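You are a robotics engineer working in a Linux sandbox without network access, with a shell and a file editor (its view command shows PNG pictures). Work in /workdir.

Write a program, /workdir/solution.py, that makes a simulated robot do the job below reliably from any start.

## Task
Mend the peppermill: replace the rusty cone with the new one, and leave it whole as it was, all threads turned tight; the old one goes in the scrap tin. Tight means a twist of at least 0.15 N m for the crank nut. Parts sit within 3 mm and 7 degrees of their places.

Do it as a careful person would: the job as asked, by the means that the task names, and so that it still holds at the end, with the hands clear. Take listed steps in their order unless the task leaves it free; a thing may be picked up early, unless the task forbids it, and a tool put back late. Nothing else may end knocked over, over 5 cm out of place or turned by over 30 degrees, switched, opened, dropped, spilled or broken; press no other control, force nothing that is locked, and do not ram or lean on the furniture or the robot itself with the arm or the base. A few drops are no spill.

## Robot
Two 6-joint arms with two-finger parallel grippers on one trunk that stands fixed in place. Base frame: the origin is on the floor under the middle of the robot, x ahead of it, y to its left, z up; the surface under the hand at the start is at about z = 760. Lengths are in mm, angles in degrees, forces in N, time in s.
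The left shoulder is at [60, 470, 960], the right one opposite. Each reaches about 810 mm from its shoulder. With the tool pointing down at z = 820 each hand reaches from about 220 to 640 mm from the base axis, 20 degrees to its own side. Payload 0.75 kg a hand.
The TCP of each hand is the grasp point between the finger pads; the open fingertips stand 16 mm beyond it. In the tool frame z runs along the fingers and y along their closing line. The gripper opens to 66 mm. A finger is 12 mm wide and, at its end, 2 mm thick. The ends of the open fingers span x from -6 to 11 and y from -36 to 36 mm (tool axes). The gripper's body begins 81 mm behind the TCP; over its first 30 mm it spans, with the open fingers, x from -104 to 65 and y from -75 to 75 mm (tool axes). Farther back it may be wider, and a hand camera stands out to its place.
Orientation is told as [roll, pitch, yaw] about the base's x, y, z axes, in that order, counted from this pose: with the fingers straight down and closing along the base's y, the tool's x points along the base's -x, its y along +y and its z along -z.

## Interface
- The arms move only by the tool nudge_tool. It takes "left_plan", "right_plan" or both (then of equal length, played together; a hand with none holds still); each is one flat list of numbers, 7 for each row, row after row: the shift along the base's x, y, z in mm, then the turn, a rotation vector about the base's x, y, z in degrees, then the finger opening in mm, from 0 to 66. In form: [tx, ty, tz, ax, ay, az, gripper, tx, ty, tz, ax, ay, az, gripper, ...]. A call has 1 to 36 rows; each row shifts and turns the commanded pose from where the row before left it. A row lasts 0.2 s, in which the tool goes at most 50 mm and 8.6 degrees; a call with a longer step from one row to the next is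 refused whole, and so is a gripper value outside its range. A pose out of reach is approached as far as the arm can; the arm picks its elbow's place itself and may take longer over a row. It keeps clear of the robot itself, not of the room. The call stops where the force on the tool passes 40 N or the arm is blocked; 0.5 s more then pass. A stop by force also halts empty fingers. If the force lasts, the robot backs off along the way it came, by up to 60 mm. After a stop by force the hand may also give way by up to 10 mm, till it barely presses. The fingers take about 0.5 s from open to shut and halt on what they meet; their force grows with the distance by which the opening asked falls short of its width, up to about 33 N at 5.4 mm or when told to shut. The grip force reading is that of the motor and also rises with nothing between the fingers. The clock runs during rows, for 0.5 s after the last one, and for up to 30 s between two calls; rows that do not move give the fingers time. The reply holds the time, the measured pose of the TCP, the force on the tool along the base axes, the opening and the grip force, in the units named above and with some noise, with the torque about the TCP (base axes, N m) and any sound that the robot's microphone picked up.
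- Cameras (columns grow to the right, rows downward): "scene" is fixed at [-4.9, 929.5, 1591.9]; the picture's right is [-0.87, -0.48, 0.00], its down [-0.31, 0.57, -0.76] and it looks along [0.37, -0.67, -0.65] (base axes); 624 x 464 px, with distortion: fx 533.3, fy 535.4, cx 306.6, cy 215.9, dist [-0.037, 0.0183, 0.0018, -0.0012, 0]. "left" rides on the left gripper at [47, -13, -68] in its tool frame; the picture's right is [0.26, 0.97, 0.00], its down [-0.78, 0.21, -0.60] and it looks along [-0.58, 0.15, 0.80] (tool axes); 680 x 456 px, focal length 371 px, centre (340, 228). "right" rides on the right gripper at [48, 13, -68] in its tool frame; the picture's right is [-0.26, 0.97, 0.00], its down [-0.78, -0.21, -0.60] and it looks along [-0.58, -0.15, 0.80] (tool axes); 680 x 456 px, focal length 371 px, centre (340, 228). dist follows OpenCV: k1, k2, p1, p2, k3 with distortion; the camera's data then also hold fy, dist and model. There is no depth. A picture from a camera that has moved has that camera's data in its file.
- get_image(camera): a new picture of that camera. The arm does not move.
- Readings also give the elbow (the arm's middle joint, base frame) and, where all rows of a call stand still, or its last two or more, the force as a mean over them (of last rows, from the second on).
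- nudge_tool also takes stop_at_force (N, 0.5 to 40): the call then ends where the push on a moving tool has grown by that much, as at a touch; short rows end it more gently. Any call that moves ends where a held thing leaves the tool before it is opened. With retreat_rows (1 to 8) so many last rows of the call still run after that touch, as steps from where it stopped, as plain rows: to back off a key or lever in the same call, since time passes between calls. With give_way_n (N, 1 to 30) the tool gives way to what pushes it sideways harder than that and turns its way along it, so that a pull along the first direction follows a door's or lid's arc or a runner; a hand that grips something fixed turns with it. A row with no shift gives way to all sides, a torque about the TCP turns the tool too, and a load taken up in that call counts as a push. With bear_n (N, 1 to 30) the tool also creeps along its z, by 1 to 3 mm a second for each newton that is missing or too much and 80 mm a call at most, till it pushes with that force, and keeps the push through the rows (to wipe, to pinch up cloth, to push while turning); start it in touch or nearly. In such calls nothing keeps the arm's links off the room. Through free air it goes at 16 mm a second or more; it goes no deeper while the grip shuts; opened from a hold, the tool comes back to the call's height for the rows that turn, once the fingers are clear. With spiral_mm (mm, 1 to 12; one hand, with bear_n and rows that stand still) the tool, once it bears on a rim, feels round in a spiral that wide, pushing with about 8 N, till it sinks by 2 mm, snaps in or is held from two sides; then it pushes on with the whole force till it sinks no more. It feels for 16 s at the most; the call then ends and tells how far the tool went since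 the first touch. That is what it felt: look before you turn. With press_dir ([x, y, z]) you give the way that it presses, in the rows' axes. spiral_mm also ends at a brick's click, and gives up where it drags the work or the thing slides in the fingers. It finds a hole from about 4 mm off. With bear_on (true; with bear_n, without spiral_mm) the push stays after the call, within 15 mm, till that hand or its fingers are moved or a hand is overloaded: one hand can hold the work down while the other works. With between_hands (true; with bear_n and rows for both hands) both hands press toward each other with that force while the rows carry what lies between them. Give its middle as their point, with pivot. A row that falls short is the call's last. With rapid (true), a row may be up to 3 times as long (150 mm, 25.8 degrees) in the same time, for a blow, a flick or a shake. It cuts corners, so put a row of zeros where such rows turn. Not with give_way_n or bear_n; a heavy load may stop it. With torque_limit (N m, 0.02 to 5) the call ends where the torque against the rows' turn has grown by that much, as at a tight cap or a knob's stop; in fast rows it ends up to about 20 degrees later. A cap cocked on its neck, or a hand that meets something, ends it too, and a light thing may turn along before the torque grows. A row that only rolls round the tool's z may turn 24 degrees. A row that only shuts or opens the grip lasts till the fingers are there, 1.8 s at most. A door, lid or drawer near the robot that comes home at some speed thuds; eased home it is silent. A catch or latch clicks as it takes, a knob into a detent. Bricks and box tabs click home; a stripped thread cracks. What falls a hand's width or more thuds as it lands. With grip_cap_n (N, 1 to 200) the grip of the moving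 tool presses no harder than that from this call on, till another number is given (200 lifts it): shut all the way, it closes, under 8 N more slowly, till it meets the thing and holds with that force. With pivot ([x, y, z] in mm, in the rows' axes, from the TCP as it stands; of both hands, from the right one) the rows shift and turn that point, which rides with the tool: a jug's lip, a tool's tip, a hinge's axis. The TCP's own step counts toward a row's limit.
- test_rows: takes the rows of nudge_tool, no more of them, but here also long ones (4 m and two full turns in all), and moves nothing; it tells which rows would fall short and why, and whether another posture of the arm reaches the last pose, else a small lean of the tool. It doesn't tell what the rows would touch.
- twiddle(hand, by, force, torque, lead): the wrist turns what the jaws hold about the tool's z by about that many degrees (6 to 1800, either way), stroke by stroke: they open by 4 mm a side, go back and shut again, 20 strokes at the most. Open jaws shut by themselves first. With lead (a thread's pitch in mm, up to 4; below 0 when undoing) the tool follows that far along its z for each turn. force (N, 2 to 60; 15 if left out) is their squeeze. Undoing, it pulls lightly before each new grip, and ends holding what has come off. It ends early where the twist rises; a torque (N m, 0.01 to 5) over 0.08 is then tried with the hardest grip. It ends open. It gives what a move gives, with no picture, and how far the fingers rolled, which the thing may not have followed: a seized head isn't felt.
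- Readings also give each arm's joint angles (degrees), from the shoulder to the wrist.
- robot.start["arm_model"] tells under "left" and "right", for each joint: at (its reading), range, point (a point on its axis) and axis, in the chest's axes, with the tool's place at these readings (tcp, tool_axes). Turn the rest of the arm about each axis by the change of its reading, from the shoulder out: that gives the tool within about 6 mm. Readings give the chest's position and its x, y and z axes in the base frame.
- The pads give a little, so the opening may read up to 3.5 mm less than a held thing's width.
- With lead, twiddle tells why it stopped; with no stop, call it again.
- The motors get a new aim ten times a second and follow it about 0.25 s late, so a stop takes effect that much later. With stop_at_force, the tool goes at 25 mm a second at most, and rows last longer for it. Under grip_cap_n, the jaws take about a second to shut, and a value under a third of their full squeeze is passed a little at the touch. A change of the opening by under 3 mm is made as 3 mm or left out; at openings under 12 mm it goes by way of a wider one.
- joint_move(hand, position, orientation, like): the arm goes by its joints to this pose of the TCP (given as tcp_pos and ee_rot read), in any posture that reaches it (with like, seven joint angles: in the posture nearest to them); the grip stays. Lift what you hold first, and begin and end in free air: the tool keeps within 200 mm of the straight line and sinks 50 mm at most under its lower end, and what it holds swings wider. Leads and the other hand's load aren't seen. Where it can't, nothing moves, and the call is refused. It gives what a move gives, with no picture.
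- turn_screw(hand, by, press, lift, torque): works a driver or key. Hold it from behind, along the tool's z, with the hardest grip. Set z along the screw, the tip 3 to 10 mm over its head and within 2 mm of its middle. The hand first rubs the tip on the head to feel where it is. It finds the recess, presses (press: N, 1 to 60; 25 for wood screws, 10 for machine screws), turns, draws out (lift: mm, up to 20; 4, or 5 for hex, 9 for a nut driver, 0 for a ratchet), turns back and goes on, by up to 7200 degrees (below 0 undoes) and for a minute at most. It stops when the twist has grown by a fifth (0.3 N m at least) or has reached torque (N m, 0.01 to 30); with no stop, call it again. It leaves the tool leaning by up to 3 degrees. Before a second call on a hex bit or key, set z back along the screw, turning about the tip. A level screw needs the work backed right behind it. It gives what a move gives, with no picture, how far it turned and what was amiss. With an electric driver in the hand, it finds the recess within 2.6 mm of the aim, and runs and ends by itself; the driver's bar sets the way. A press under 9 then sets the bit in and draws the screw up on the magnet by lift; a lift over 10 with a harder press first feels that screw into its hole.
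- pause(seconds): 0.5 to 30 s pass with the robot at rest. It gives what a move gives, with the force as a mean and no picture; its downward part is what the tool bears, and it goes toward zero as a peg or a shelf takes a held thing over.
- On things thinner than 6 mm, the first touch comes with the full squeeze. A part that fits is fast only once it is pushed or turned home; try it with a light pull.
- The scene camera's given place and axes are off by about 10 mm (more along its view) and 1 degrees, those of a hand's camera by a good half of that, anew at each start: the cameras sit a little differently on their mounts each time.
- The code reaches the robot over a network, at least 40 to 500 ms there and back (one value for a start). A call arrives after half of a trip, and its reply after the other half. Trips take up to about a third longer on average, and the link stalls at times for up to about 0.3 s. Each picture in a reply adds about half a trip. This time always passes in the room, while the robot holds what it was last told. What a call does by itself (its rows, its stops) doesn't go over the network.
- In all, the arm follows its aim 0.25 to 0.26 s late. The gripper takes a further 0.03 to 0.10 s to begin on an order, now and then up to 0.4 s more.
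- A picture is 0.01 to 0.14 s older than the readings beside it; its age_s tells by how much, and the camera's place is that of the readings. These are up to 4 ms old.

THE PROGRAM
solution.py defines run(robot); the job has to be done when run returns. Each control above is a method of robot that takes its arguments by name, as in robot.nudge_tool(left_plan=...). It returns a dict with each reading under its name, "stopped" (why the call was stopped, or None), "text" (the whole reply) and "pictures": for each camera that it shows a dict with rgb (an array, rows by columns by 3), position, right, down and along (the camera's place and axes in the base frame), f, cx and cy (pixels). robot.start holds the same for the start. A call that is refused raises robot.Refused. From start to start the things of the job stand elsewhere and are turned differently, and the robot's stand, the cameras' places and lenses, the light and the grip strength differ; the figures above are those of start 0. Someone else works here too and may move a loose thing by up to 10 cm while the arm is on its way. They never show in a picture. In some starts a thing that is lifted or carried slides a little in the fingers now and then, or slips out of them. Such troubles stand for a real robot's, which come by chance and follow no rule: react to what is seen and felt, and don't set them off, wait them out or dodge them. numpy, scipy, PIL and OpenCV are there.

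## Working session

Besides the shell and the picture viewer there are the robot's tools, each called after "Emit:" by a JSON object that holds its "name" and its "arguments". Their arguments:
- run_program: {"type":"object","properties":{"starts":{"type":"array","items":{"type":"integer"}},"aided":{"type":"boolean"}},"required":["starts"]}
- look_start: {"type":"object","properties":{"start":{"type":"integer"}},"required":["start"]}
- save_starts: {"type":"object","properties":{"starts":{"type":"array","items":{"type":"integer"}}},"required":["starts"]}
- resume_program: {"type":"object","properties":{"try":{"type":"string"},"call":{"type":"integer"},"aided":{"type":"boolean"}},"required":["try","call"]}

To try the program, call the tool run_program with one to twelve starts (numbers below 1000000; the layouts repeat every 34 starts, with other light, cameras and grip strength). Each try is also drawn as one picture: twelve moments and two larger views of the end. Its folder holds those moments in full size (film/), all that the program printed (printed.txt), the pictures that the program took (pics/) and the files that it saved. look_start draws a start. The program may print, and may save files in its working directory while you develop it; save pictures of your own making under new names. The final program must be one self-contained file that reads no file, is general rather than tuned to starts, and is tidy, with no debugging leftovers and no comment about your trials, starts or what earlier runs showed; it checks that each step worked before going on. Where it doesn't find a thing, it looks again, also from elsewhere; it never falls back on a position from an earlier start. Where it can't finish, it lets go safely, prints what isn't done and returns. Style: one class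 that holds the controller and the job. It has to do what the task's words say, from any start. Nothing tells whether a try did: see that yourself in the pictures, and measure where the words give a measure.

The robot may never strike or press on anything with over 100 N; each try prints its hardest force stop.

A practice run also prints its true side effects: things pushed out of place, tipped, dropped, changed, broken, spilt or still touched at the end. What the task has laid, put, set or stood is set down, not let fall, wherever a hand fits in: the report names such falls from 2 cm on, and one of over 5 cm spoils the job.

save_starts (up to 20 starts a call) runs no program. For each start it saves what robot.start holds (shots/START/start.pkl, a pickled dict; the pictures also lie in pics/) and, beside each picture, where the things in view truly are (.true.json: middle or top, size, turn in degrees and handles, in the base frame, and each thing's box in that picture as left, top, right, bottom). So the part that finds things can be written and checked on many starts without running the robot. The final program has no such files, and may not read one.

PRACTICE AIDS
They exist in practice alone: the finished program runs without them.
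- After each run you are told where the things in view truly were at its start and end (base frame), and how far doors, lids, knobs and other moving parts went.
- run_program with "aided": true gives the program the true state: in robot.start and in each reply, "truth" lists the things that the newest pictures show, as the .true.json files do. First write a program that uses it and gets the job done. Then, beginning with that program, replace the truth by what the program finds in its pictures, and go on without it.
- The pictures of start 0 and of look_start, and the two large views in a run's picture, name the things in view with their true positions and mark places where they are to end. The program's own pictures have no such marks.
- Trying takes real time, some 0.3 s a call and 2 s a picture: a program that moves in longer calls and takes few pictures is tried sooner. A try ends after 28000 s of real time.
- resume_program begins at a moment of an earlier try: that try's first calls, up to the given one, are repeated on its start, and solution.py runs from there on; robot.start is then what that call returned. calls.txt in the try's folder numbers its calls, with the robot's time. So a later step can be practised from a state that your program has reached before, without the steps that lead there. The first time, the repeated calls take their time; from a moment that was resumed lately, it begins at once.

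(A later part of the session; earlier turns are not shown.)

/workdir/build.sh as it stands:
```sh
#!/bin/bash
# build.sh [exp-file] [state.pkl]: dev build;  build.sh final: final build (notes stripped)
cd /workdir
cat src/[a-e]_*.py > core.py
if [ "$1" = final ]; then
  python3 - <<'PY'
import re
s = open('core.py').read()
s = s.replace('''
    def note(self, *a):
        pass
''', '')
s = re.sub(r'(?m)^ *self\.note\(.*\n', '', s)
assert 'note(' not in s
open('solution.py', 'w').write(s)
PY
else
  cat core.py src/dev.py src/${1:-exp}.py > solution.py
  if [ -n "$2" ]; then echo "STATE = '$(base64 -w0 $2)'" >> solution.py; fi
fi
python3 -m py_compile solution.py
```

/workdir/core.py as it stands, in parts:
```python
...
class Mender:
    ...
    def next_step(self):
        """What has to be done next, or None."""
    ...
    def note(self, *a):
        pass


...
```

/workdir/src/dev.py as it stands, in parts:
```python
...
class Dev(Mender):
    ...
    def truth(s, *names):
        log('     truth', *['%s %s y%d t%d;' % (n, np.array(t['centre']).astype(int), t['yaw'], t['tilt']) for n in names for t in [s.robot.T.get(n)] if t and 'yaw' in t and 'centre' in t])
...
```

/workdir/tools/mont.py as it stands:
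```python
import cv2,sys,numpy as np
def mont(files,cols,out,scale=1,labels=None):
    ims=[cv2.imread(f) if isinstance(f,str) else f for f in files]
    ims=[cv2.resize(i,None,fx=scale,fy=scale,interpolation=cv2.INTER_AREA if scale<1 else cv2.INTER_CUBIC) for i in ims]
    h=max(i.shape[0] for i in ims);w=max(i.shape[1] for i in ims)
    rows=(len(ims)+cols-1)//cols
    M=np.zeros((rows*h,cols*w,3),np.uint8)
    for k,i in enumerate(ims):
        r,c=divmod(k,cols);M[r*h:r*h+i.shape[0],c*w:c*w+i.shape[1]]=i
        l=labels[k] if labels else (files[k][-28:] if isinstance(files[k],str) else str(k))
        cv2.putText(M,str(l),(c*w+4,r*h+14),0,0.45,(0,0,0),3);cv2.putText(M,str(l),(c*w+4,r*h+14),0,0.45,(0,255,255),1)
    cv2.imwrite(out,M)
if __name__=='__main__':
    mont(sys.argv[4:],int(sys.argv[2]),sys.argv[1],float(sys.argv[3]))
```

Emit:
{"name": "run_program", "arguments": {"starts": [212,213,214,215,216,217,218,219,220,221,222,244]}}

```text
start 212: the program ran to its end; ended at 1312 s after 719 calls; force stops 0; side effects: none; picture: runs/072_start212/film.png
truly, at the start (base frame, mm): peppermill middle [451.0, 99.0, 851.0], turned -114.0 degrees; new cone middle [501.0, 260.0, 789.0], turned 127.0 degrees; brass hopper middle [456.0, 97.0, 868.0], turned -114.0 degrees; hopper lid middle [456.0, 97.0, 906.0], turned -114.0 degrees; mill crank middle [443.0, 66.0, 938.0], turned -114.0 degrees; crank nut middle [456.0, 97.0, 940.0], turned -114.0 degrees; scrap top [517.0, -203.0, 764.0], turned -90.0 degrees; spares board middle [466.0, 271.0, 771.0], turned -78.0 degrees; scrap tin middle [517.0, -203.0, 772.0], turned -90.0 degrees
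truly, at the end (base frame, mm): peppermill middle [454.0, 108.0, 851.0], turned -116.0 degrees; brass hopper middle [460.0, 105.0, 868.0], turned -109.0 degrees; hopper lid middle [460.0, 105.0, 906.0], turned -120.0 degrees; mill crank middle [443.0, 76.0, 938.0], turned -119.0 degrees; crank nut middle [459.0, 105.0, 940.0], turned -101.0 degrees; rusty cone middle [523.0, -202.0, 783.0], turned -155.0 degrees; spares board middle [466.0, 271.0, 771.0], turned -78.0 degrees; scrap tin middle [517.0, -203.0, 772.0], turned -90.0 degrees
The peppermill is mended; its nut bore a twist of 0.35 N m.

start 213: the program ran to its end; ended at 1425 s after 700 calls; force stops 0; side effects: none; picture: runs/072_start213/film.png
truly, at the start (base frame, mm): peppermill middle [426.0, 129.0, 851.0], turned -113.0 degrees; new cone middle [405.0, 375.0, 785.0], turned 58.0 degrees; brass hopper middle [432.0, 126.0, 868.0], turned -113.0 degrees; hopper lid middle [432.0, 126.0, 906.0], turned -113.0 degrees; mill crank middle [419.0, 95.0, 938.0], turned -113.0 degrees; crank nut middle [432.0, 126.0, 940.0], turned -113.0 degrees; scrap top [470.0, -204.0, 764.0], turned -81.0 degrees; spares board middle [458.0, 333.0, 771.0], turned -61.0 degrees; scrap tin middle [470.0, -204.0, 772.0], turned -81.0 degrees
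truly, at the end (base frame, mm): peppermill middle [433.0, 138.0, 851.0], turned -115.0 degrees; brass hopper middle [439.0, 135.0, 868.0], turned -160.0 degrees; hopper lid middle [439.0, 135.0, 906.0], turned -117.0 degrees; mill crank middle [422.0, 106.0, 938.0], turned -118.0 degrees; crank nut middle [438.0, 135.0, 940.0], turned -64.0 degrees; rusty cone middle [473.0, -200.0, 783.0], turned -113.0 degrees; scrap top [470.0, -204.0, 764.0], turned -81.0 degrees; spares board middle [458.0, 333.0, 771.0], turned -60.0 degrees; scrap tin middle [470.0, -204.0, 772.0], turned -81.0 degrees
truly, parts that move: nutcracker lever turns from 0 (shut) to 100 (open) degrees: 100 at the start, 100 to 100 on the way, 100 at the end
The peppermill is mended; its nut bore a twist of 0.36 N m.

start 214: the program ran to its end; ended at 1240 s after 712 calls; force stops 0; side effects: none; picture: runs/072_start214/film.png
truly, at the start (base frame, mm): peppermill middle [430.0, 145.0, 851.0], turned -100.0 degrees; new cone middle [395.0, 318.0, 789.0], turned -71.0 degrees; brass hopper middle [436.0, 144.0, 868.0], turned -100.0 degrees; hopper lid middle [436.0, 144.0, 906.0], turned -100.0 degrees; mill crank middle [430.0, 111.0, 938.0], turned -100.0 degrees; crank nut middle [436.0, 144.0, 940.0], turned -100.0 degrees; scrap top [419.0, -100.0, 764.0], turned -114.0 degrees; spares board middle [373.0, 363.0, 771.0], turned -84.0 degrees; scrap tin middle [419.0, -100.0, 772.0], turned -114.0 degrees; peppermill leaflet middle [654.0, 110.0, 893.0], turned -94.0 degrees
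truly, at the end (base frame, mm): peppermill middle [424.0, 152.0, 851.0], turned -101.0 degrees; brass hopper middle [429.0, 151.0, 868.0], turned -100.0 degrees; hopper lid middle [429.0, 151.0, 906.0], turned -101.0 degrees; mill crank middle [421.0, 119.0, 938.0], turned -106.0 degrees; crank nut middle [430.0, 151.0, 940.0], turned 24.0 degrees; rusty cone middle [422.0, -97.0, 783.0], turned -153.0 degrees; scrap top [419.0, -100.0, 764.0], turned -114.0 degrees; spares board middle [373.0, 363.0, 771.0], turned -84.0 degrees; scrap tin middle [419.0, -100.0, 772.0], turned -114.0 degrees
truly, parts that move: nutcracker lever turns from 0 (shut) to 100 (open) degrees: 100 at the start, 100 to 100 on the way, 100 at the end
The peppermill is mended; its nut bore a twist of 0.34 N m.

start 215: the program ran to its end; ended at 1262 s after 691 calls; force stops 0; side effects: none; picture: runs/072_start215/film.png
truly, at the start (base frame, mm): peppermill middle [424.0, 123.0, 851.0], turned -70.0 degrees; new cone middle [466.0, 423.0, 784.0], turned -118.0 degrees; brass hopper middle [430.0, 125.0, 868.0], turned -70.0 degrees; hopper lid middle [430.0, 125.0, 906.0], turned -70.0 degrees; mill crank middle [442.0, 94.0, 938.0], turned -70.0 degrees; crank nut middle [430.0, 125.0, 940.0], turned -70.0 degrees; scrap top [484.0, -143.0, 764.0], turned -109.0 degrees; scrap tin middle [484.0, -143.0, 772.0], turned -109.0 degrees
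truly, at the end (base frame, mm): peppermill middle [418.0, 130.0, 851.0], turned -73.0 degrees; brass hopper middle [424.0, 132.0, 868.0], turned -28.0 degrees; hopper lid middle [424.0, 132.0, 906.0], turned -73.0 degrees; mill crank middle [432.0, 100.0, 938.0], turned -77.0 degrees; crank nut middle [424.0, 132.0, 940.0], turned 0.0 degrees; rusty cone middle [489.0, -140.0, 783.0], turned -149.0 degrees; spares board middle [491.0, 362.0, 771.0], turned -67.0 degrees; scrap tin middle [484.0, -143.0, 772.0], turned -109.0 degrees
The peppermill is mended; its nut bore a twist of 0.35 N m.

start 216: the program ran to its end; ended at 2528 s after 833 calls; force stops 0; side effects: none; picture: runs/072_start216/film.png
truly, at the start (base frame, mm): peppermill middle [377.0, 153.0, 851.0], turned -105.0 degrees; new cone middle [513.0, 365.0, 785.0], turned 120.0 degrees; brass hopper middle [383.0, 151.0, 868.0], turned -105.0 degrees; hopper lid middle [383.0, 151.0, 906.0], turned -105.0 degrees; mill crank middle [375.0, 119.0, 938.0], turned -105.0 degrees; crank nut middle [383.0, 151.0, 940.0], turned -105.0 degrees; scrap top [427.0, -114.0, 764.0], turned -74.0 degrees; scrap tin middle [427.0, -114.0, 772.0], turned -74.0 degrees; spares board middle [461.0, 414.0, 771.0], turned -103.0 degrees; peppermill leaflet middle [721.0, 179.0, 893.0], turned -91.0 degrees
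truly, at the end (base frame, mm): peppermill middle [377.0, 153.0, 851.0], turned -105.0 degrees; new cone middle [513.0, 365.0, 785.0], turned 120.0 degrees; brass hopper middle [383.0, 151.0, 868.0], turned -105.0 degrees; hopper lid middle [383.0, 151.0, 906.0], turned -105.0 degrees; mill crank middle [375.0, 119.0, 938.0], turned -105.0 degrees; crank nut middle [383.0, 151.0, 940.0], turned -105.0 degrees; scrap top [427.0, -114.0, 764.0], turned -74.0 degrees; spares board middle [461.0, 414.0, 771.0], turned -103.0 degrees; scrap tin middle [427.0, -114.0, 772.0], turned -74.0 degrees
truly, parts that move: nutcracker lever turns from 0 (shut) to 100 (open) degrees: 100 at the start, 100 to 100 on the way, 100 at the end; coffee mill crank turns from 0 (shut) to 360 (open) degrees: 0 at the start, 0 to 0 on the way, 0 at the end
Setback: the new cone was not found.
Setback: the new cone was not found.
Setback: the new cone was not found.
Setback: the new cone was not found.
Setback: the new cone was not found.
Setback: the new cone was not found.
Setback: the new cone was not found.
Setback: the new cone was not found.
Setback: the new cone was not found.
Setback: the new cone was not found.
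Setback: the new cone was not found.
Setback: the new cone was not found.
Setback: the new cone was not found.
Setback: the new cone was not found.
Setback: the new cone was not found.
Setback: the new cone was not found.
Setback: the new cone was not found.
Setback: the new cone was not found.
Setback: the new cone was not found.
Setback: the new cone was not found.
Setback: the new cone was not found.
Not done: the old cone is not in the tin; the new cone is not in its place; the nut is not tightened.

start 217: the program ran to its end; ended at 1150 s after 649 calls; force stops 0; side effects: none; picture: runs/072_start217/film.png
truly, at the start (base frame, mm): peppermill middle [398.0, 152.0, 851.0], turned -104.0 degrees; new cone middle [418.0, 362.0, 789.0], turned 66.0 degrees; brass hopper middle [404.0, 150.0, 868.0], turned -104.0 degrees; hopper lid middle [404.0, 150.0, 906.0], turned -104.0 degrees; mill crank middle [396.0, 118.0, 938.0], turned -104.0 degrees; crank nut middle [404.0, 150.0, 940.0], turned -104.0 degrees; scrap top [485.0, -133.0, 764.0], turned -66.0 degrees; scrap tin middle [485.0, -133.0, 772.0], turned -66.0 degrees; spares board middle [437.0, 419.0, 771.0], turned -73.0 degrees
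truly, at the end (base frame, mm): peppermill middle [402.0, 157.0, 851.0], turned -107.0 degrees; brass hopper middle [408.0, 155.0, 868.0], turned 119.0 degrees; hopper lid middle [408.0, 155.0, 906.0], turned -107.0 degrees; mill crank middle [396.0, 124.0, 938.0], turned -111.0 degrees; crank nut middle [408.0, 155.0, 940.0], turned -43.0 degrees; spares board middle [437.0, 420.0, 771.0], turned -73.0 degrees; scrap tin middle [485.0, -133.0, 772.0], turned -66.0 degrees
The peppermill is mended; its nut bore a twist of 0.34 N m.

start 218: the program ran to its end; ended at 1178 s after 661 calls; force stops 0; side effects: none; picture: runs/072_start218/film.png
truly, at the start (base frame, mm): peppermill middle [425.0, 155.0, 851.0], turned -79.0 degrees; new cone middle [378.0, 397.0, 789.0], turned 1.0 degrees; brass hopper middle [431.0, 156.0, 868.0], turned -79.0 degrees; hopper lid middle [431.0, 156.0, 906.0], turned -79.0 degrees; mill crank middle [438.0, 123.0, 938.0], turned -79.0 degrees; crank nut middle [431.0, 156.0, 940.0], turned -79.0 degrees; scrap top [422.0, -172.0, 764.0], turned -61.0 degrees; spares board middle [374.0, 354.0, 771.0], turned -110.0 degrees; scrap tin middle [422.0, -172.0, 772.0], turned -61.0 degrees; peppermill leaflet middle [664.0, 131.0, 893.0], turned -87.0 degrees
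truly, at the end (base frame, mm): peppermill middle [419.0, 160.0, 851.0], turned -79.0 degrees; brass hopper middle [424.0, 161.0, 868.0], turned 85.0 degrees; hopper lid middle [425.0, 161.0, 906.0], turned -80.0 degrees; mill crank middle [429.0, 128.0, 938.0], turned -84.0 degrees; crank nut middle [425.0, 161.0, 940.0], turned -56.0 degrees; rusty cone middle [426.0, -178.0, 783.0], turned -123.0 degrees; scrap top [422.0, -172.0, 764.0], turned -61.0 degrees; spares board middle [373.0, 353.0, 771.0], turned -110.0 degrees; scrap tin middle [422.0, -172.0, 772.0], turned -61.0 degrees
truly, parts that move: nutcracker lever turns from 0 (shut) to 100 (open) degrees: 100 at the start, 100 to 100 on the way, 100 at the end
The peppermill is mended; its nut bore a twist of 0.34 N m.

start 219: the program ran to its end; ended at 1307 s after 760 calls; force stops 0; side effects: none; picture: runs/072_start219/film.png
truly, at the start (base frame, mm): peppermill middle [387.0, 68.0, 851.0], turned -117.0 degrees; brass hopper middle [392.0, 65.0, 868.0], turned -117.0 degrees; hopper lid middle [392.0, 65.0, 906.0], turned -117.0 degrees; mill crank middle [377.0, 35.0, 938.0], turned -117.0 degrees; crank nut middle [392.0, 65.0, 940.0], turned -117.0 degrees; scrap top [402.0, -136.0, 764.0], turned -93.0 degrees; scrap tin middle [402.0, -136.0, 772.0], turned -93.0 degrees; tea towel middle [450.0, 959.0, 761.0], its own corners [[325.0, 1195.0, 761.0], [276.0, 775.0, 761.0], [568.0, 732.0, 767.0], [618.0, 1149.0, 761.0]], 100% lying open
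truly, at the end (base frame, mm): peppermill middle [389.0, 73.0, 851.0], turned -119.0 degrees; brass hopper middle [394.0, 70.0, 868.0], turned -119.0 degrees; hopper lid middle [394.0, 70.0, 906.0], turned -98.0 degrees; mill crank middle [376.0, 42.0, 938.0], turned -123.0 degrees; crank nut middle [394.0, 70.0, 940.0], turned -18.0 degrees; rusty cone middle [402.0, -134.0, 783.0], turned -156.0 degrees; scrap top [402.0, -136.0, 764.0], turned -93.0 degrees; spares board middle [397.0, 402.0, 771.0], turned -125.0 degrees; scrap tin middle [402.0, -136.0, 772.0], turned -93.0 degrees
truly, parts that move: coffee mill crank turns from 0 (shut) to 360 (open) degrees: 0 at the start, 0 to 0 on the way, 0 at the end
Setback: stopped in row 6 (left hand): the held thing left the tool; the commanded pose is now the measured one.
Setback: the lid is not where it was.
The peppermill is mended; its nut bore a twist of 0.31 N m.

start 220: the program ran to its end; ended at 1450 s after 749 calls; force stops 0; side effects: none; picture: runs/072_start220/film.png
truly, at the start (base frame, mm): peppermill middle [372.0, 113.0, 851.0], turned -121.0 degrees; new cone middle [427.0, 252.0, 784.0], turned 67.0 degrees; brass hopper middle [377.0, 110.0, 868.0], turned -121.0 degrees; hopper lid middle [377.0, 110.0, 906.0], turned -121.0 degrees; mill crank middle [360.0, 81.0, 938.0], turned -121.0 degrees; crank nut middle [377.0, 110.0, 940.0], turned -121.0 degrees; scrap top [469.0, -181.0, 764.0], turned -78.0 degrees; spares board middle [421.0, 320.0, 771.0], turned -71.0 degrees; scrap tin middle [469.0, -181.0, 772.0], turned -78.0 degrees
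truly, at the end (base frame, mm): peppermill middle [373.0, 119.0, 851.0], turned -122.0 degrees; brass hopper middle [378.0, 116.0, 868.0], turned 102.0 degrees; hopper lid middle [378.0, 116.0, 906.0], turned -125.0 degrees; mill crank middle [358.0, 88.0, 938.0], turned -126.0 degrees; crank nut middle [378.0, 116.0, 940.0], turned -94.0 degrees; rusty cone middle [472.0, -180.0, 783.0], turned 123.0 degrees; spares board middle [421.0, 320.0, 771.0], turned -71.0 degrees; scrap tin middle [469.0, -181.0, 772.0], turned -78.0 degrees
Setback: the new cone is not where it was.
The peppermill is mended; its nut bore a twist of 0.34 N m.

start 221: the program ran to its end; ended at 1396 s after 764 calls; force stops 0; side effects: none; picture: runs/072_start221/film.png
truly, at the start (base frame, mm): peppermill middle [378.0, 87.0, 851.0], turned -104.0 degrees; new cone middle [357.0, 366.0, 789.0], turned -165.0 degrees; brass hopper middle [384.0, 85.0, 868.0], turned -104.0 degrees; hopper lid middle [384.0, 85.0, 906.0], turned -104.0 degrees; mill crank middle [376.0, 53.0, 938.0], turned -104.0 degrees; crank nut middle [384.0, 85.0, 940.0], turned -104.0 degrees; scrap top [424.0, -175.0, 764.0], turned -79.0 degrees; spares board middle [399.0, 379.0, 771.0], turned -79.0 degrees; scrap tin middle [424.0, -175.0, 772.0], turned -79.0 degrees; peppermill leaflet middle [657.0, 128.0, 893.0], turned -94.0 degrees
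truly, at the end (base frame, mm): peppermill middle [384.0, 95.0, 851.0], turned -106.0 degrees; brass hopper middle [391.0, 94.0, 868.0], turned -106.0 degrees; hopper lid middle [391.0, 94.0, 906.0], turned -60.0 degrees; mill crank middle [378.0, 62.0, 938.0], turned -111.0 degrees; crank nut middle [390.0, 94.0, 940.0], turned -9.0 degrees; rusty cone middle [422.0, -178.0, 783.0], turned -143.0 degrees; scrap top [424.0, -175.0, 764.0], turned -79.0 degrees; spares board middle [399.0, 379.0, 771.0], turned -79.0 degrees; scrap tin middle [424.0, -175.0, 772.0], turned -79.0 degrees
truly, parts that move: nutcracker lever turns from 0 (shut) to 100 (open) degrees: 100 at the start, 100 to 100 on the way, 100 at the end
Setback: the pictures of the mill do not agree.
The peppermill is mended; its nut bore a twist of 0.32 N m.

start 222: the program ran to its end; ended at 1439 s after 711 calls; force stops 0; side effects: none; picture: runs/072_start222/film.png
truly, at the start (base frame, mm): peppermill middle [464.0, 107.0, 851.0], turned -64.0 degrees; new cone middle [520.0, 345.0, 789.0], turned 4.0 degrees; brass hopper middle [469.0, 110.0, 868.0], turned -64.0 degrees; hopper lid middle [469.0, 110.0, 906.0], turned -64.0 degrees; mill crank middle [484.0, 80.0, 938.0], turned -64.0 degrees; crank nut middle [469.0, 110.0, 940.0], turned -64.0 degrees; scrap top [525.0, -166.0, 764.0], turned -62.0 degrees; scrap tin middle [525.0, -166.0, 772.0], turned -62.0 degrees; spares board middle [522.0, 310.0, 771.0], turned -111.0 degrees
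truly, at the end (base frame, mm): peppermill middle [457.0, 113.0, 851.0], turned -64.0 degrees; brass hopper middle [462.0, 115.0, 868.0], turned -71.0 degrees; hopper lid middle [462.0, 116.0, 906.0], turned -62.0 degrees; mill crank middle [475.0, 85.0, 938.0], turned -69.0 degrees; crank nut middle [462.0, 116.0, 940.0], turned 6.0 degrees; rusty cone middle [526.0, -164.0, 783.0], turned -38.0 degrees; scrap top [525.0, -166.0, 764.0], turned -62.0 degrees; spares board middle [522.0, 310.0, 771.0], turned -111.0 degrees; scrap tin middle [525.0, -166.0, 772.0], turned -62.0 degrees
Setback: the lid has slipped out of the fingers.
The peppermill is mended; its nut bore a twist of 0.34 N m.

start 244: the program ran to its end; ended at 1288 s after 744 calls; force stops 0; side effects: none; picture: runs/072_start244/film.png
truly, at the start (base frame, mm): peppermill middle [331.0, 85.0, 851.0], turned -96.0 degrees; new cone middle [305.0, 269.0, 774.0], turned 41.0 degrees; brass hopper middle [337.0, 84.0, 868.0], turned -96.0 degrees; hopper lid middle [337.0, 84.0, 906.0], turned -96.0 degrees; mill crank middle [334.0, 51.0, 938.0], turned -96.0 degrees; crank nut middle [337.0, 84.0, 940.0], turned -96.0 degrees; scrap top [395.0, -211.0, 764.0], turned -101.0 degrees; scrap tin middle [395.0, -211.0, 772.0], turned -101.0 degrees; spares board middle [398.0, 279.0, 771.0], turned -93.0 degrees
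truly, at the end (base frame, mm): peppermill middle [329.0, 91.0, 851.0], turned -96.0 degrees; brass hopper middle [336.0, 90.0, 868.0], turned -93.0 degrees; hopper lid middle [335.0, 90.0, 906.0], turned -12.0 degrees; mill crank middle [329.0, 58.0, 938.0], turned -100.0 degrees; crank nut middle [335.0, 91.0, 940.0], turned 15.0 degrees; rusty cone middle [398.0, -211.0, 783.0], turned -136.0 degrees; scrap top [395.0, -211.0, 764.0], turned -101.0 degrees; scrap tin middle [395.0, -211.0, 772.0], turned -101.0 degrees; spares board middle [398.0, 279.0, 771.0], turned -93.0 degrees
Setback: stopped in row 7 (left hand): the held thing left the tool; the commanded pose is now the measured one.
The peppermill is mended; its nut bore a twist of 0.36 N m.
```

```bash
cd /workdir; python3 - <<'E'
import glob, json, cv2, numpy as np
fs = sorted(glob.glob('runs/072_start216/pics/*left.png'), key=lambda f: int(f.split('/')[-1].split('_')[0]))
print(len(fs), [f.split('/')[-1][:3] for f in fs[:40]])
ims=[]
for f in fs[:2]+fs[2:4]+fs[10:26]:
    im=cv2.resize(cv2.imread(f),(340,228),interpolation=cv2.INTER_AREA); cv2.putText(im,f.split('/')[-1][:3],(3,16),0,.6,(255,255,255),2); ims.append(im)
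while len(ims)%4: ims.append(0*ims[0])
cv2.imwrite('v/m.png',np.vstack([np.hstack(ims[k:k+4]) for k in range(0,len(ims),4)]))
E
cat > src/exp6.py <<'E'
def exp(m, L):
    step = m.survey
    while 'new cone' not in m.places and m.setbacks < 2:
        try: step(); step = m.next_step()
        except Trouble as t:
            m.note('trouble', str(t), 0, None); m.setbacks += 1; step = m.recover if m.ready else m.survey
        m.truth('peppermill', 'new cone', 'spares board')
E
./build.sh exp6
```

```text
375 ['000', '006', '009', '011', '014', '017', '020', '023', '026', '028', '057', '059', '062', '065', '067', '070', '072', '074', '077', '080', '082', '085', '087', '090', '092', '097', '100', '103', '105', '108', '110', '112', '115', '117', '120', '122', '124', '126', '129', '132']
```

View /workdir/v/m.png

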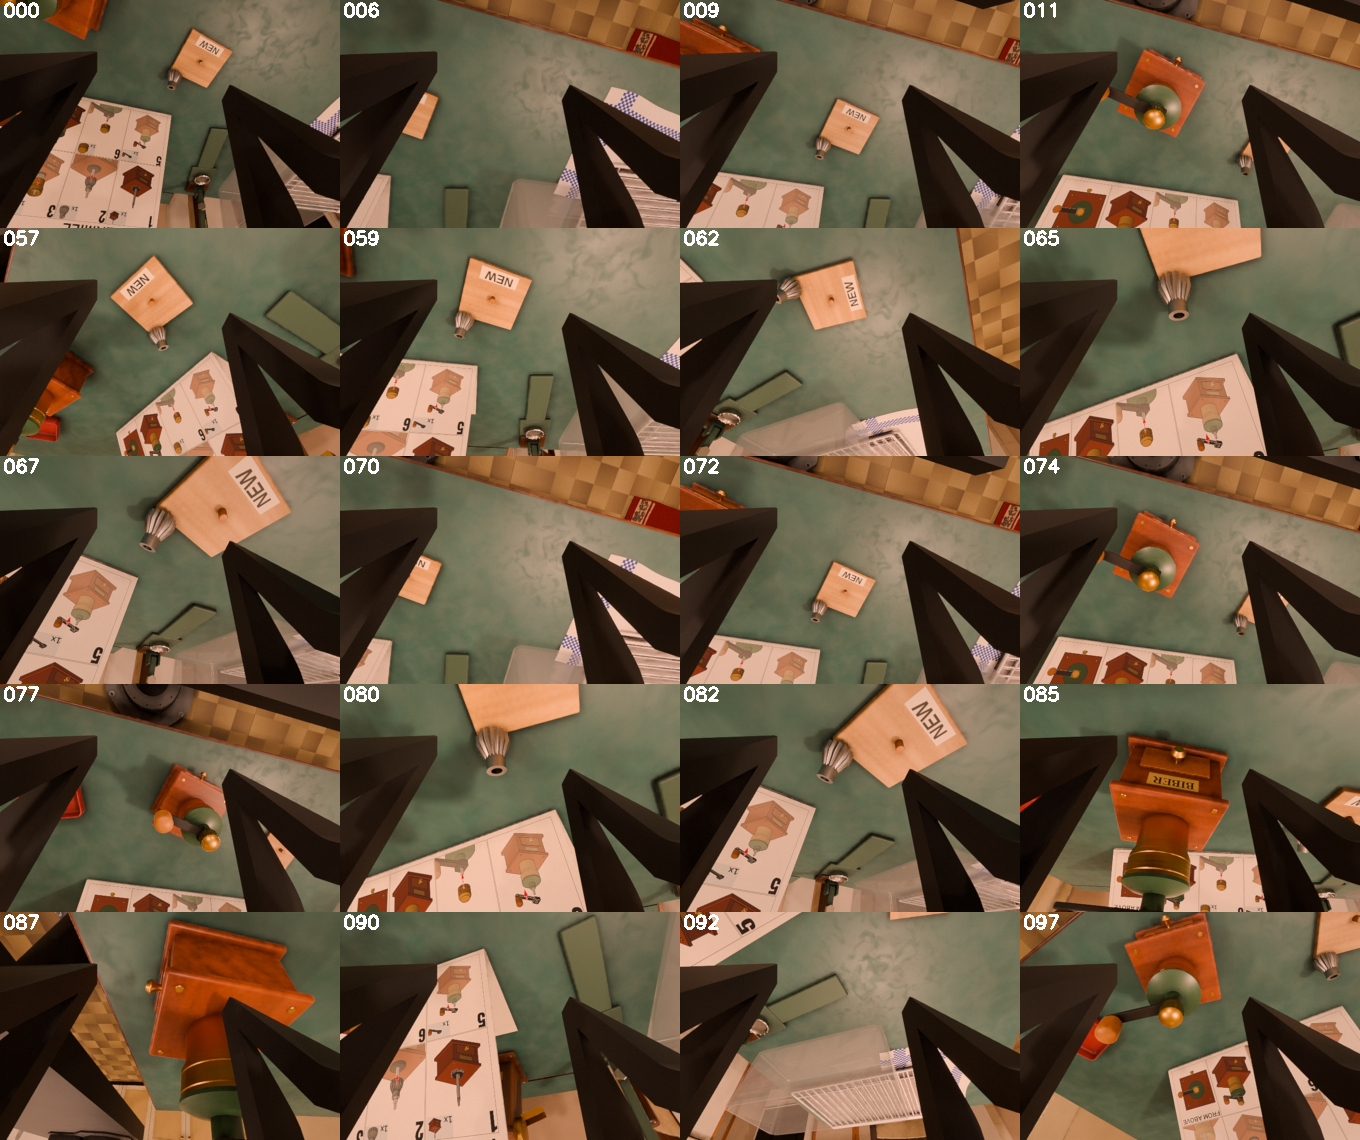

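Emit:
{"name": "run_program", "arguments": {"starts": [216,221], "aided": true}}

```text
start 216: the program ran to its end; ended at 310 s after 101 calls; force stops 0; side effects: none; picture: runs/073_start216/film.png
truly, at the start (base frame, mm): peppermill middle [377.0, 153.0, 851.0], turned -105.0 degrees; new cone middle [513.0, 365.0, 785.0], turned 120.0 degrees; brass hopper middle [383.0, 151.0, 868.0], turned -105.0 degrees; hopper lid middle [383.0, 151.0, 906.0], turned -105.0 degrees; mill crank middle [375.0, 119.0, 938.0], turned -105.0 degrees; crank nut middle [383.0, 151.0, 940.0], turned -105.0 degrees; scrap top [427.0, -114.0, 764.0], turned -74.0 degrees; scrap tin middle [427.0, -114.0, 772.0], turned -74.0 degrees; spares board middle [461.0, 414.0, 771.0], turned -103.0 degrees; peppermill leaflet middle [721.0, 179.0, 893.0], turned -91.0 degrees
truly, at the end (base frame, mm): peppermill middle [377.0, 153.0, 851.0], turned -105.0 degrees; new cone middle [513.0, 365.0, 785.0], turned 120.0 degrees; brass hopper middle [383.0, 151.0, 868.0], turned -105.0 degrees; hopper lid middle [383.0, 151.0, 906.0], turned -105.0 degrees; mill crank middle [375.0, 119.0, 938.0], turned -105.0 degrees; crank nut middle [383.0, 151.0, 940.0], turned -105.0 degrees; scrap top [427.0, -114.0, 764.0], turned -74.0 degrees; spares board middle [461.0, 414.0, 771.0], turned -103.0 degrees; peppermill leaflet middle [721.0, 179.0, 893.0], turned -91.0 degrees; scrap tin middle [427.0, -114.0, 772.0], turned -74.0 degrees
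truly, parts that move: coffee mill crank turns from 0 (shut) to 360 (open) degrees: 0 at the start, 0 to 0 on the way, 0 at the end; nutcracker lever turns from 0 (shut) to 100 (open) degrees: 100 at the start, 100 to 100 on the way, 100 at the end

start 221: the program ran to its end; ended at 289 s after 120 calls; force stops 0; side effects: none; picture: runs/073_start221/film.png
truly, at the start (base frame, mm): peppermill middle [378.0, 87.0, 851.0], turned -104.0 degrees; new cone middle [357.0, 366.0, 789.0], turned -165.0 degrees; brass hopper middle [384.0, 85.0, 868.0], turned -104.0 degrees; hopper lid middle [384.0, 85.0, 906.0], turned -104.0 degrees; mill crank middle [376.0, 53.0, 938.0], turned -104.0 degrees; crank nut middle [384.0, 85.0, 940.0], turned -104.0 degrees; scrap top [424.0, -175.0, 764.0], turned -79.0 degrees; spares board middle [399.0, 379.0, 771.0], turned -79.0 degrees; scrap tin middle [424.0, -175.0, 772.0], turned -79.0 degrees; peppermill leaflet middle [657.0, 128.0, 893.0], turned -94.0 degrees
truly, at the end (base frame, mm): peppermill middle [378.0, 87.0, 851.0], turned -104.0 degrees; new cone middle [357.0, 366.0, 789.0], turned -165.0 degrees; brass hopper middle [384.0, 85.0, 868.0], turned -104.0 degrees; hopper lid middle [384.0, 85.0, 906.0], turned -104.0 degrees; mill crank middle [376.0, 53.0, 938.0], turned -104.0 degrees; crank nut middle [384.0, 85.0, 940.0], turned -104.0 degrees; scrap top [424.0, -175.0, 764.0], turned -79.0 degrees; spares board middle [399.0, 379.0, 771.0], turned -79.0 degrees; scrap tin middle [424.0, -175.0, 772.0], turned -79.0 degrees; peppermill leaflet middle [657.0, 128.0, 893.0], turned -94.0 degrees
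```

```bash
cd /workdir && grep -v saved runs/073_start216/log.txt | cut -c1-150 | head -24; echo; grep -v saved runs/073_start221/log.txt | cut -c1-150 | head; sed -n '/^def prepare/,$p' src/b_shapes.py
```

```text
     truth peppermill [377 153 851] y-105 t0; new cone [513 365 785] y120 t32; spares board [461 414 771] y-103 t0;
#50 examine new cone 0.02 [622.6 -26.3 788.4] yaw 30 tilt 105
#54 examine new cone 0.11 [510.8 368.4 768.6] yaw 110 tilt 31
#66 examine new cone 0.11 [510.  368.2 769. ] yaw 70 tilt 32
#70 examine new cone 0.06 [694.2 415.8 797.3] yaw 72 tilt 116
#70 TROUBLE the new cone was not found
     truth peppermill [377 153 851] y-105 t0; new cone [513 365 785] y120 t32; spares board [461 414 771] y-103 t0;
#74 mill  0.48 [ 0.2  0.6  0.4  0.1 -0.1  0.1]
     truth peppermill [377 153 851] y-105 t0; new cone [513 365 785] y120 t32; spares board [461 414 771] y-103 t0;
#85 examine new cone 0.02 [604.5 -37.  796.8] yaw 126 tilt 113
#89 examine new cone 0.10 [510.  368.2 769.4] yaw 70 tilt 32
#101 examine new cone 0.09 [510.9 368.6 768.1] yaw 90 tilt 32
#101 TROUBLE the new cone was not found
     truth peppermill [377 153 851] y-105 t0; new cone [513 365 785] y120 t32; spares board [461 414 771] y-103 t0;

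#70 TROUBLE the pictures of the mill do not agree
     truth peppermill [378  87 851] y-104 t0; new cone [357 366 789] y-165 t0; spares board [399 379 771] y-79 t0;
     truth peppermill [378  87 851] y-104 t0; new cone [357 366 789] y-165 t0; spares board [399 379 771] y-79 t0;
#120 examine new cone 0.31 [355.6 357.1 769.9] yaw 115 tilt 0
     truth peppermill [378  87 851] y-104 t0; new cone [357 366 789] y-165 t0; spares board [399 379 771] y-79 t0;
def prepare(picture, camera):
    """A view: the picture's colours and their slopes, the camera's pose, and which pixels are of use."""
    rgb = np.asarray(picture["rgb"], np.float32) / 255
    lab = cv2.cvtColor(rgb ** 0.8, cv2.COLOR_RGB2Lab)
    smooth = cv2.GaussianBlur(lab * np.float32([1, 1.4, 1.4]), (0, 0), 0.9)
    return SimpleNamespace(picture=picture, lab=lab, camera=camera, focal=picture["f"],
                           slopes=[cv2.Sobel(smooth, -1, dx, 1 - dx, scale=1 / 8) for dx in (1, 0)],
                           centre=np.array([picture["cx"], picture["cy"]]) - 0.5,
                           free=np.ones(lab.shape[:2], np.uint8))


def project(view, points, place=np.eye(4)):
    points = carry(inv(view.camera) @ place, points)
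    return view.focal * points[..., :2] / np.maximum(points[..., 2:], 1) + view.centre


def ray(view, pixel):
    direction = (pixel - view.centre) / view.focal @ view.camera[:3, :2].T + view.camera[:3, 2]
    return direction / norm(direction, axis=-1, keepdims=True)


def on_level(view, pixel, height):
    direction = ray(view, pixel)
    return view.camera[:3, 3] + direction * (height - view.camera[2, 3]) / np.minimum(direction[..., 2:], -0.05)


def sample(image, pixels):
    pixels = pixels.astype(np.float32)
    return cv2.remap(image, pixels[..., 0], pixels[..., 1], cv2.INTER_LINEAR)


def silhouette(view, solids, place=np.eye(4), margin=0):
    mask = np.zeros(view.free.shape, np.uint8)
    for body in solids:
        ends = carry(inv(view.camera) @ place, body.ends)
        ends = ends[(ends[..., 2] > NEAREST).any(1)]
        if len(ends):
            way = ends[:, ::-1] - ends
            ends += way * np.maximum(NEAREST - ends[..., 2:], 0) / (np.abs(way[..., 2:]) + 1e-9)
            pixels = project(view, ends.reshape(-1, 3), view.camera)
            cv2.fillConvexPoly(mask, cv2.convexHull(pixels.round().astype(np.int32)), 1)
    return cv2.dilate(mask, np.ones((2 * margin + 1,) * 2)) > 0


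def contour(view, solids, place, pitch=3):
    """The outline's points, their pixels, its normals there, and which of the pixels are of use."""
    eye = carry(inv(place), view.camera[:3, 3])
    points, tangents = outline(solids, eye, pitch * norm(eye) / view.focal)
    pixels = project(view, points, place)
    ahead = project(view, points + 0.1 * tangents, place) - pixels
    normals = ahead[:, ::-1] * [1, -1] / (norm(ahead, axis=1, keepdims=True) + 1e-9)
    usable = ((pixels > 3) & (pixels < np.array(view.free.shape[::-1]) - 4)).all(1)
    usable[usable] = view.free[tuple(pixels[usable].round().astype(int).T[::-1])] > 0
    return points, pixels, normals, usable


def edge_peaks(view, pixels, normals, reach):
    """Where edges cross each normal of the outline, and how strong they are."""
    steps = np.arange(-reach - 1, reach + 2.0)
    line = pixels[:, None] + steps[:, None] * normals[:, None]
    gx, gy = (sample(slope, line) for slope in view.slopes)
    nx, ny = normals[:, None, :1], normals[:, None, 1:]
    across, along = norm(gx * nx + gy * ny, axis=-1), norm(gx * ny - gy * nx, axis=-1)
    left, middle, right = across[:, :-2], across[:, 1:-1], across[:, 2:]
    peak = (middle > left) & (middle >= right) & (sample(view.free, line)[:, 1:-1] > 0)
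    offset = steps[1:-1] + peak * 0.5 * (left - right) / np.minimum(left + right - 2 * middle, -1e-6)
    strength = np.maximum(middle - 1.5 * along[:, 1:-1] - 0.3, 0) * peak
    return offset, strength / (strength + 1.5)


def edge_maps(view):
    """For each of twelve directions, the strength of the edges that face that way."""
    gx, gy = view.slopes
    xx, xy, yy = (gx * gx).sum(2), (gx * gy).sum(2), (gy * gy).sum(2)
    steepness = [np.sqrt(np.abs(c * c * xx + 2 * c * s * xy + s * s * yy))
                 for c, s, _ in np.float32([heading(angle) for angle in range(0, 180, 15)])]
    strengths = [np.maximum(steepness[k] - 1.5 * steepness[k - 6] - 0.3, 0) for k in range(12)]
    return np.uint8([255 * cv2.blur(strength / (strength + 1.5), (3, 3)) * view.free for strength in strengths])


def widened(maps, width):
    return np.array([cv2.blur(cv2.dilate(strength, np.ones((width, width))), (width, width)) for strength in maps])


def directions(normals):
    return np.round(bearing(normals.T) / 15).astype(int) % 12


def slide(view, maps, solids, guesses, reach):
    """Slides the outline of each guess over the picture; gives score, guess and the guess swung round the eye
    to where it fits best, the best first."""
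    border, side = 2 * reach, 2 * reach + 1
    maps = [np.pad(strength, border) for strength in maps]
    free, eye, found = np.pad(view.free, border).astype(np.float32), view.camera[:3, 3], []
    for guess in guesses:
        _, pixels, normals, _ = contour(view, solids, guess, 4)
        corners = pixels.round().astype(int) + reach
        inside = ((corners >= 0) & (corners <= np.array(free.shape[::-1]) - side)).all(1)
        if inside.sum() < 10:
            continue
        total, count = np.zeros((2, side, side), np.float32)
        for (x, y), k in zip(corners[inside], directions(normals[inside])):
            total += maps[k][y:y + side, x:x + side]
            count += free[y:y + side, x:x + side]
        scores = total / np.maximum(count, 0.7 * len(pixels))
        shift = np.array(np.unravel_index(scores.argmax(), scores.shape)[::-1]) - reach
        middle = pixels[inside].mean(0)
        swing = turn(np.degrees(np.cross(ray(view, middle), ray(view, middle + shift))))
        found.append((scores.max(), guess, pose(eye - swing @ eye, swing) @ guess))
    return sorted(found, key=SCORE, reverse=True)


def shake(view, ladder, solids, start, spread):
    """Tries a crowd of poses round the start, then ever closer round the best of them."""
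    points, _, normals, usable = contour(view, solids, start, 5)
    points, normals = points[usable], normals[usable]
    if len(points) < 8:
        return start
    middle, best, random = points.mean(0), np.zeros((1, 6)), np.random.default_rng(0)
    for maps, share in zip(ladder, (1, 0.5, 0.25, 0.12)):
        steps = best[random.integers(len(best), size=1000)] + random.normal(size=(1000, 6)) * spread * share
        moved = points + steps[:, None, :3] + np.cross(np.radians(steps[:, None, 3:]), points - middle)
        pixels = project(view, moved, start).round().astype(int).clip(0, np.array(view.free.shape[::-1]) - 1)
        best = steps[np.argsort(-maps[directions(normals), pixels[..., 1], pixels[..., 0]].mean(1))[:15]]
    return shifted(start @ pose(middle), best[0]) @ pose(-middle)


def refine(views, solids, guess, spread, reaches=(10, 5, 3), start=None, shown=0.4):
    """Fits the outline to the edges nearby; spread is how far the guess may be off along and about its axes.

    Gives the mean strength of the edges under the outline, of which at least the share shown counts, and the pose."""
    place = guess if start is None else start
    stiffness = np.diag(1 / np.square(spread))

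    def travel(to):
        return np.concatenate([np.sum((project(view, points, to) - pixels) * normals, 1)
                               for view, points, pixels, normals in traces])

    for reach in reaches:
        contours = [(view, *contour(view, solids, place)) for view in views]
        traces = [(view, points[usable], pixels[usable], normals[usable])
                  for view, points, pixels, normals, usable in contours if usable.sum() > 10]
        if not traces:
            return 0.0, guess
        offset, strength = np.concatenate([edge_peaks(view, *trace, reach) for view, _, *trace in traces], 1)
        slope = np.stack([travel(shifted(place, 0.01 * axis)) for axis in np.eye(6)], 1) / 0.01
        for width in np.geomspace(reach / 2, max(reach / 5, 0.7), 6):
            moved = travel(place)
            pull = strength * np.exp(-0.5 * ((offset - moved[:, None]) / width) ** 2)
            total = pull.sum(1)
            error = (pull * offset).sum(1) / (total + 1e-9) - moved
            weight = total / (total + 0.3) * np.minimum(total, 1) ** 0.5 / (6 * width ** 2)
            away = difference(inv(guess) @ place, np.eye(4))
            place = shifted(place, np.linalg.solve(slope.T * weight @ slope + stiffness,
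                                                   slope.T * weight @ error - stiffness @ away))
    return total.sum() / max(len(total), shown * sum(len(entry[1]) for entry in contours)), place


def locate(view, solids, guesses, reach, spread, keep=3):
    """The best fits, with their scores, within reach pixels of the guesses, the best first."""
    maps, fits = edge_maps(view), []
    ladder = [widened(maps, width) for width in (7, 5, 3, 1)]
    for _, guess, swung in slide(view, maps, solids, guesses, reach)[:keep]:
        start = shake(view, ladder, solids, swung, np.minimum(spread, (3, 3, 7, 8, 8, 8)))
        fits.append(refine([view], solids, pose(start[:3, 3], guess[:3, :3]), spread, (6, 3, 3), start))
    return sorted(fits, key=SCORE, reverse=True) or [(0.0, guesses[0])]


def bare_table(view):
    """The pixels of the table: the largest smooth green patch, glare and all, and the patches of like colour."""
    slope = norm(np.dstack(view.slopes), axis=2)
    smooth = ndimage.binary_opening((slope < max(2, 3 * np.median(slope))) & (view.free > 0), iterations=3)
    patches, count = ndimage.label(smooth)
    labels = np.arange(count + 1)
    green = ndimage.sum(smooth & (view.lab[..., 1] < -4), patches, labels)
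    colours = np.transpose([ndimage.mean(view.lab[..., channel], patches, labels) for channel in (1, 2)])
    table = smooth & (norm(colours - colours[green.argmax()], axis=1) < 4)[patches]
    return table | ndimage.binary_closing(table, iterations=5)


def plain(view, region):
    """The pixels of a region that have its prevailing colour."""
    region, lab = region & (view.free > 0), cv2.GaussianBlur(view.lab, (0, 0), 1.5) * (0.6, 1, 1)
    return region & (norm(lab - np.median(lab[region], axis=0), axis=2) < 9) if region.any() else region


def tints(view):
    """How red and how yellow each pixel is."""
    return cv2.GaussianBlur(view.lab, (0, 0), 1.5).transpose(2, 0, 1)[1:]


def warm(view, chroma):
    """The pixels that are red, orange or brown, and at least this strong in colour."""
    red, yellow = tints(view)
    return (np.abs(bearing((red, yellow)) - 60) < 50) & (np.hypot(red, yellow) > chroma) & ~bare_table(view)


def unlike(view, name):
    """The pixels whose colour cannot be this part's. The old cone is rusty; the new one mirrors the table."""
    red, yellow = tints(view)
    rusty = (red > 8) & (red > 0.42 * yellow)
    if name == "old cone":
        return ~ndimage.binary_fill_holes(rusty)
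    return rusty if name == "new cone" else bare_table(view)


def covering(view, mask, points, size):
    """The share of a patch of this size round each point that the mask covers in the picture."""
    width = max(int(size * view.focal / np.median(norm(points - view.camera[:3, 3], axis=-1))), 1)
    share = cv2.blur((mask & (view.free > 0)).astype(np.float32), (width, width))
    return sample(share, project(view, points)[None])[0]
```

```bash
cd /workdir && sed -n '108,170p' src/c_models.py; ls tools
```

```text
FACET = 45
FLATS = 22.3

# The table is charted in square cells. The things at its back are no higher than WALL.

CELL = 4
WALL = 270
CELLS = np.stack(np.meshgrid(np.arange(100, 820, CELL), np.arange(-460, 820, CELL), indexing="ij"), -1)


def charted(chart, points):
    cells = np.clip(np.round((points[..., :2] - CELLS[0, 0]) / CELL).astype(int), 0, np.array(chart.shape) - 1)
    return chart[cells[..., 0], cells[..., 1]]


def middle(name, place):
    corners = carry(place, PARTS[name].corners)
    return (corners.min(0) + corners.max(0)) / 2


def resting(name, point, rotation):
    """The pose of a part that is turned so and rests on the level of this point, with its middle over it."""
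    turned = pose(rotation=rotation)
    lowest = carry(turned, PARTS[name].corners)[:, 2].min()
    return pose(point - np.append(middle(name, turned)[:2], lowest), rotation)


def grasping(hold, yaw, lean):
    """The hand's pose, in the part's frame, as it pinches the part at a hold."""
    height = hold[1] + 4 * min(abs(np.sin(np.radians(lean))), 0.5)
    return pointing((hold[0], 0, height), yaw, lean) @ pose((0, 0, -PINCH))


def grasping_ends(name, yaw, side):
    """The hand's pose, in the part's frame, as it pinches the part by its two ends."""
    return upright((0, 0, PARTS[name].corners[:, 2].max() / 2), yaw) @ pose(rotation=turn([90 * side, 0, 0])) @ pose(
        (0, 0, -PINCH - 3))


def grasping_round(name, place):
    """The hand's poses, in the part's frame, that pinch it from any side as if it were a ball."""
    leans = [np.zeros(3)] + [heading(way) * lean for lean in (10, 20, 30) for way in range(0, 360, 45)]
    return [inv(place) @ pose(middle(name, place), turn(lean)) @ pointing((0, 0, PINCH), yaw)
            for lean in leans for yaw in range(0, 360, 15)]


def girth(name, grasp):
    """How wide a part is where this grasp pinches it."""
    if abs(grasp[2, 1]) > 0.7:
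        return PARTS[name].corners[:, 2].max()
    pinch = carry(grasp, (0, 0, PINCH))
    return min(PARTS[name].holds, key=lambda hold: norm(pinch - (hold[0], 0, hold[1])))[2]


def opening(width):
    return min(width + 16, OPEN)


def straddles(name, place, grasp):
    """Whether the open fingers come down past the part itself."""
    points = carry(place @ grasp, hand_skin(opening(girth(name, grasp)))[0])
    swept = np.vstack([points + (0, 0, height) for height in range(0, 36, 4)])
    return distances(carry(inv(place), swept), PARTS[name].shape).min() > 1
bt.py
cand.py
ch.py
ch2.py
clut.py
cones.py
cover.py
crank.py
dev.py
dims.py
err.py
err2.py
exam.py
exam2.py
fing.pkl
fing.py
fr.py
fr2.py
fr3.py
fr4.py
fr5.py
fr6.py
fr7.py
geo.py
hand.py
lag.py
lay.py
lg.sh
lint.py
map.py
mill.pkl
millgeo.py
mont.py
moved.py
nut.py
parts.py
plot.py
replay.py
show.py
slips.py
t1.py
t10.py
t11.py
t12.py
t13.py
t14.py
t15.py
t16.py
t2.py
t20.py
t21.py
t22.py
t23.py
t24.py
t25.py
t26.py
t3.py
t4.py
t5.py
t6.py
t7.py
t8.py
t9.py
truth.py
verify.py
vis.py
```

```bash
cd /workdir && cat tools/cones.py | head -50; cat tools/exam2.py | head -40
```

```text
import json,pickle,numpy as np,cv2,sys
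sys.path.insert(0,'tools')
from mont import mont
ims=[];lab=[]
for s in range(34):
    T={}
    for c in('left','right','scene'):
        for x in json.load(open(f'shots/{s}/pics/000_{c}.true.json'))['things']: T[x['name']]=x
    c=T['new cone'];b=T.get('spares board',{});m=T['brass hopper'];t=T['scrap tin']
    print(s,'cone',c['centre'],c['yaw'],c['tilt'],'|board',b.get('centre',[0,0])[:2],b.get('yaw'),'|mill',m['centre'][:2],m['yaw'],'|tin',t['centre'][:2],t['yaw'],'|leaf',T.get('peppermill leaflet',{}).get('centre',[0,0])[:2])
    im=cv2.imread(f'shots/{s}/pics/000_scene.png')
    if 'box' in c:
        x=(c['box'][0]+c['box'][2])//2;y=(c['box'][1]+c['box'][3])//2
        ims.append(cv2.getRectSubPix(im,(90,90),(x,y)));lab.append(f"{s} t{c['tilt']}")
mont(ims,8,'v/a.png',2.5,lab)
from exam import *
def ground_mask(m,view):
    g=bare_table(view)
    if m.board is not None:
        top=silhouette(view,BOARD[:1],m.board,4)&(view.free>0)&~g
        if top.sum()>300:
            lab=cv2.GaussianBlur(view.lab,(0,0),1.5)
            g=g|(top&(norm((lab-np.median(lab[top],axis=0))*(.6,1,1),axis=2)<9))
    return g
def contrast(m,views,shape,place):
    o=np.zeros(4)
    for v in views:
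        g=ground_mask(m,v);inside=silhouette(v,shape,place);f=v.free>0
        ringm=silhouette(v,shape,place,12)&~silhouette(v,shape,place,4)&f; inside=ndimage.binary_erosion(inside,iterations=2)&f
        o+=[g[ringm].sum(),ringm.sum(),g[inside].sum(),inside.sum()]
    return o[0]/max(o[1],1),o[2]/max(o[3],1)
if __name__=='__main__':
  R=pickle.load(open('/tmp/exam0.pkl','rb'))+pickle.load(open('/tmp/exam1.pkl','rb'));out=[]
  for r,n,name,s,(s2,p),dist in R:
    m,views=setup(r,n)
    out.append((name,r[5:],n,s,s2,slant(p),dist,*contrast(m,views,PARTS[name].shape,p)))
  pickle.dump(out,open('/tmp/exam_c.pkl','wb'))
  for name in PARTS:
    print(name)
    X=[o for o in out if o[0]==name]
    up=[o for o in X if o[6]<35 and o[5]<10 and o[4]>1.4*PARTS[name].sure]
    print('  upright true',len(up),'score min %.2f'%min(o[4] for o in up),'contrast',np.sort([o[7]-o[8] for o in up])[:6])
    for o in sorted(X,key=lambda o:-o[4]):
        if o not in up and (o[4]>.85*PARTS[name].sure or o[6]<35): print('  ','T' if o[6]<35 else ' ',o[1],o[2],'%.2f %.2f tilt %3d d %3d  ring %.2f in %.2f'%o[3:])
```

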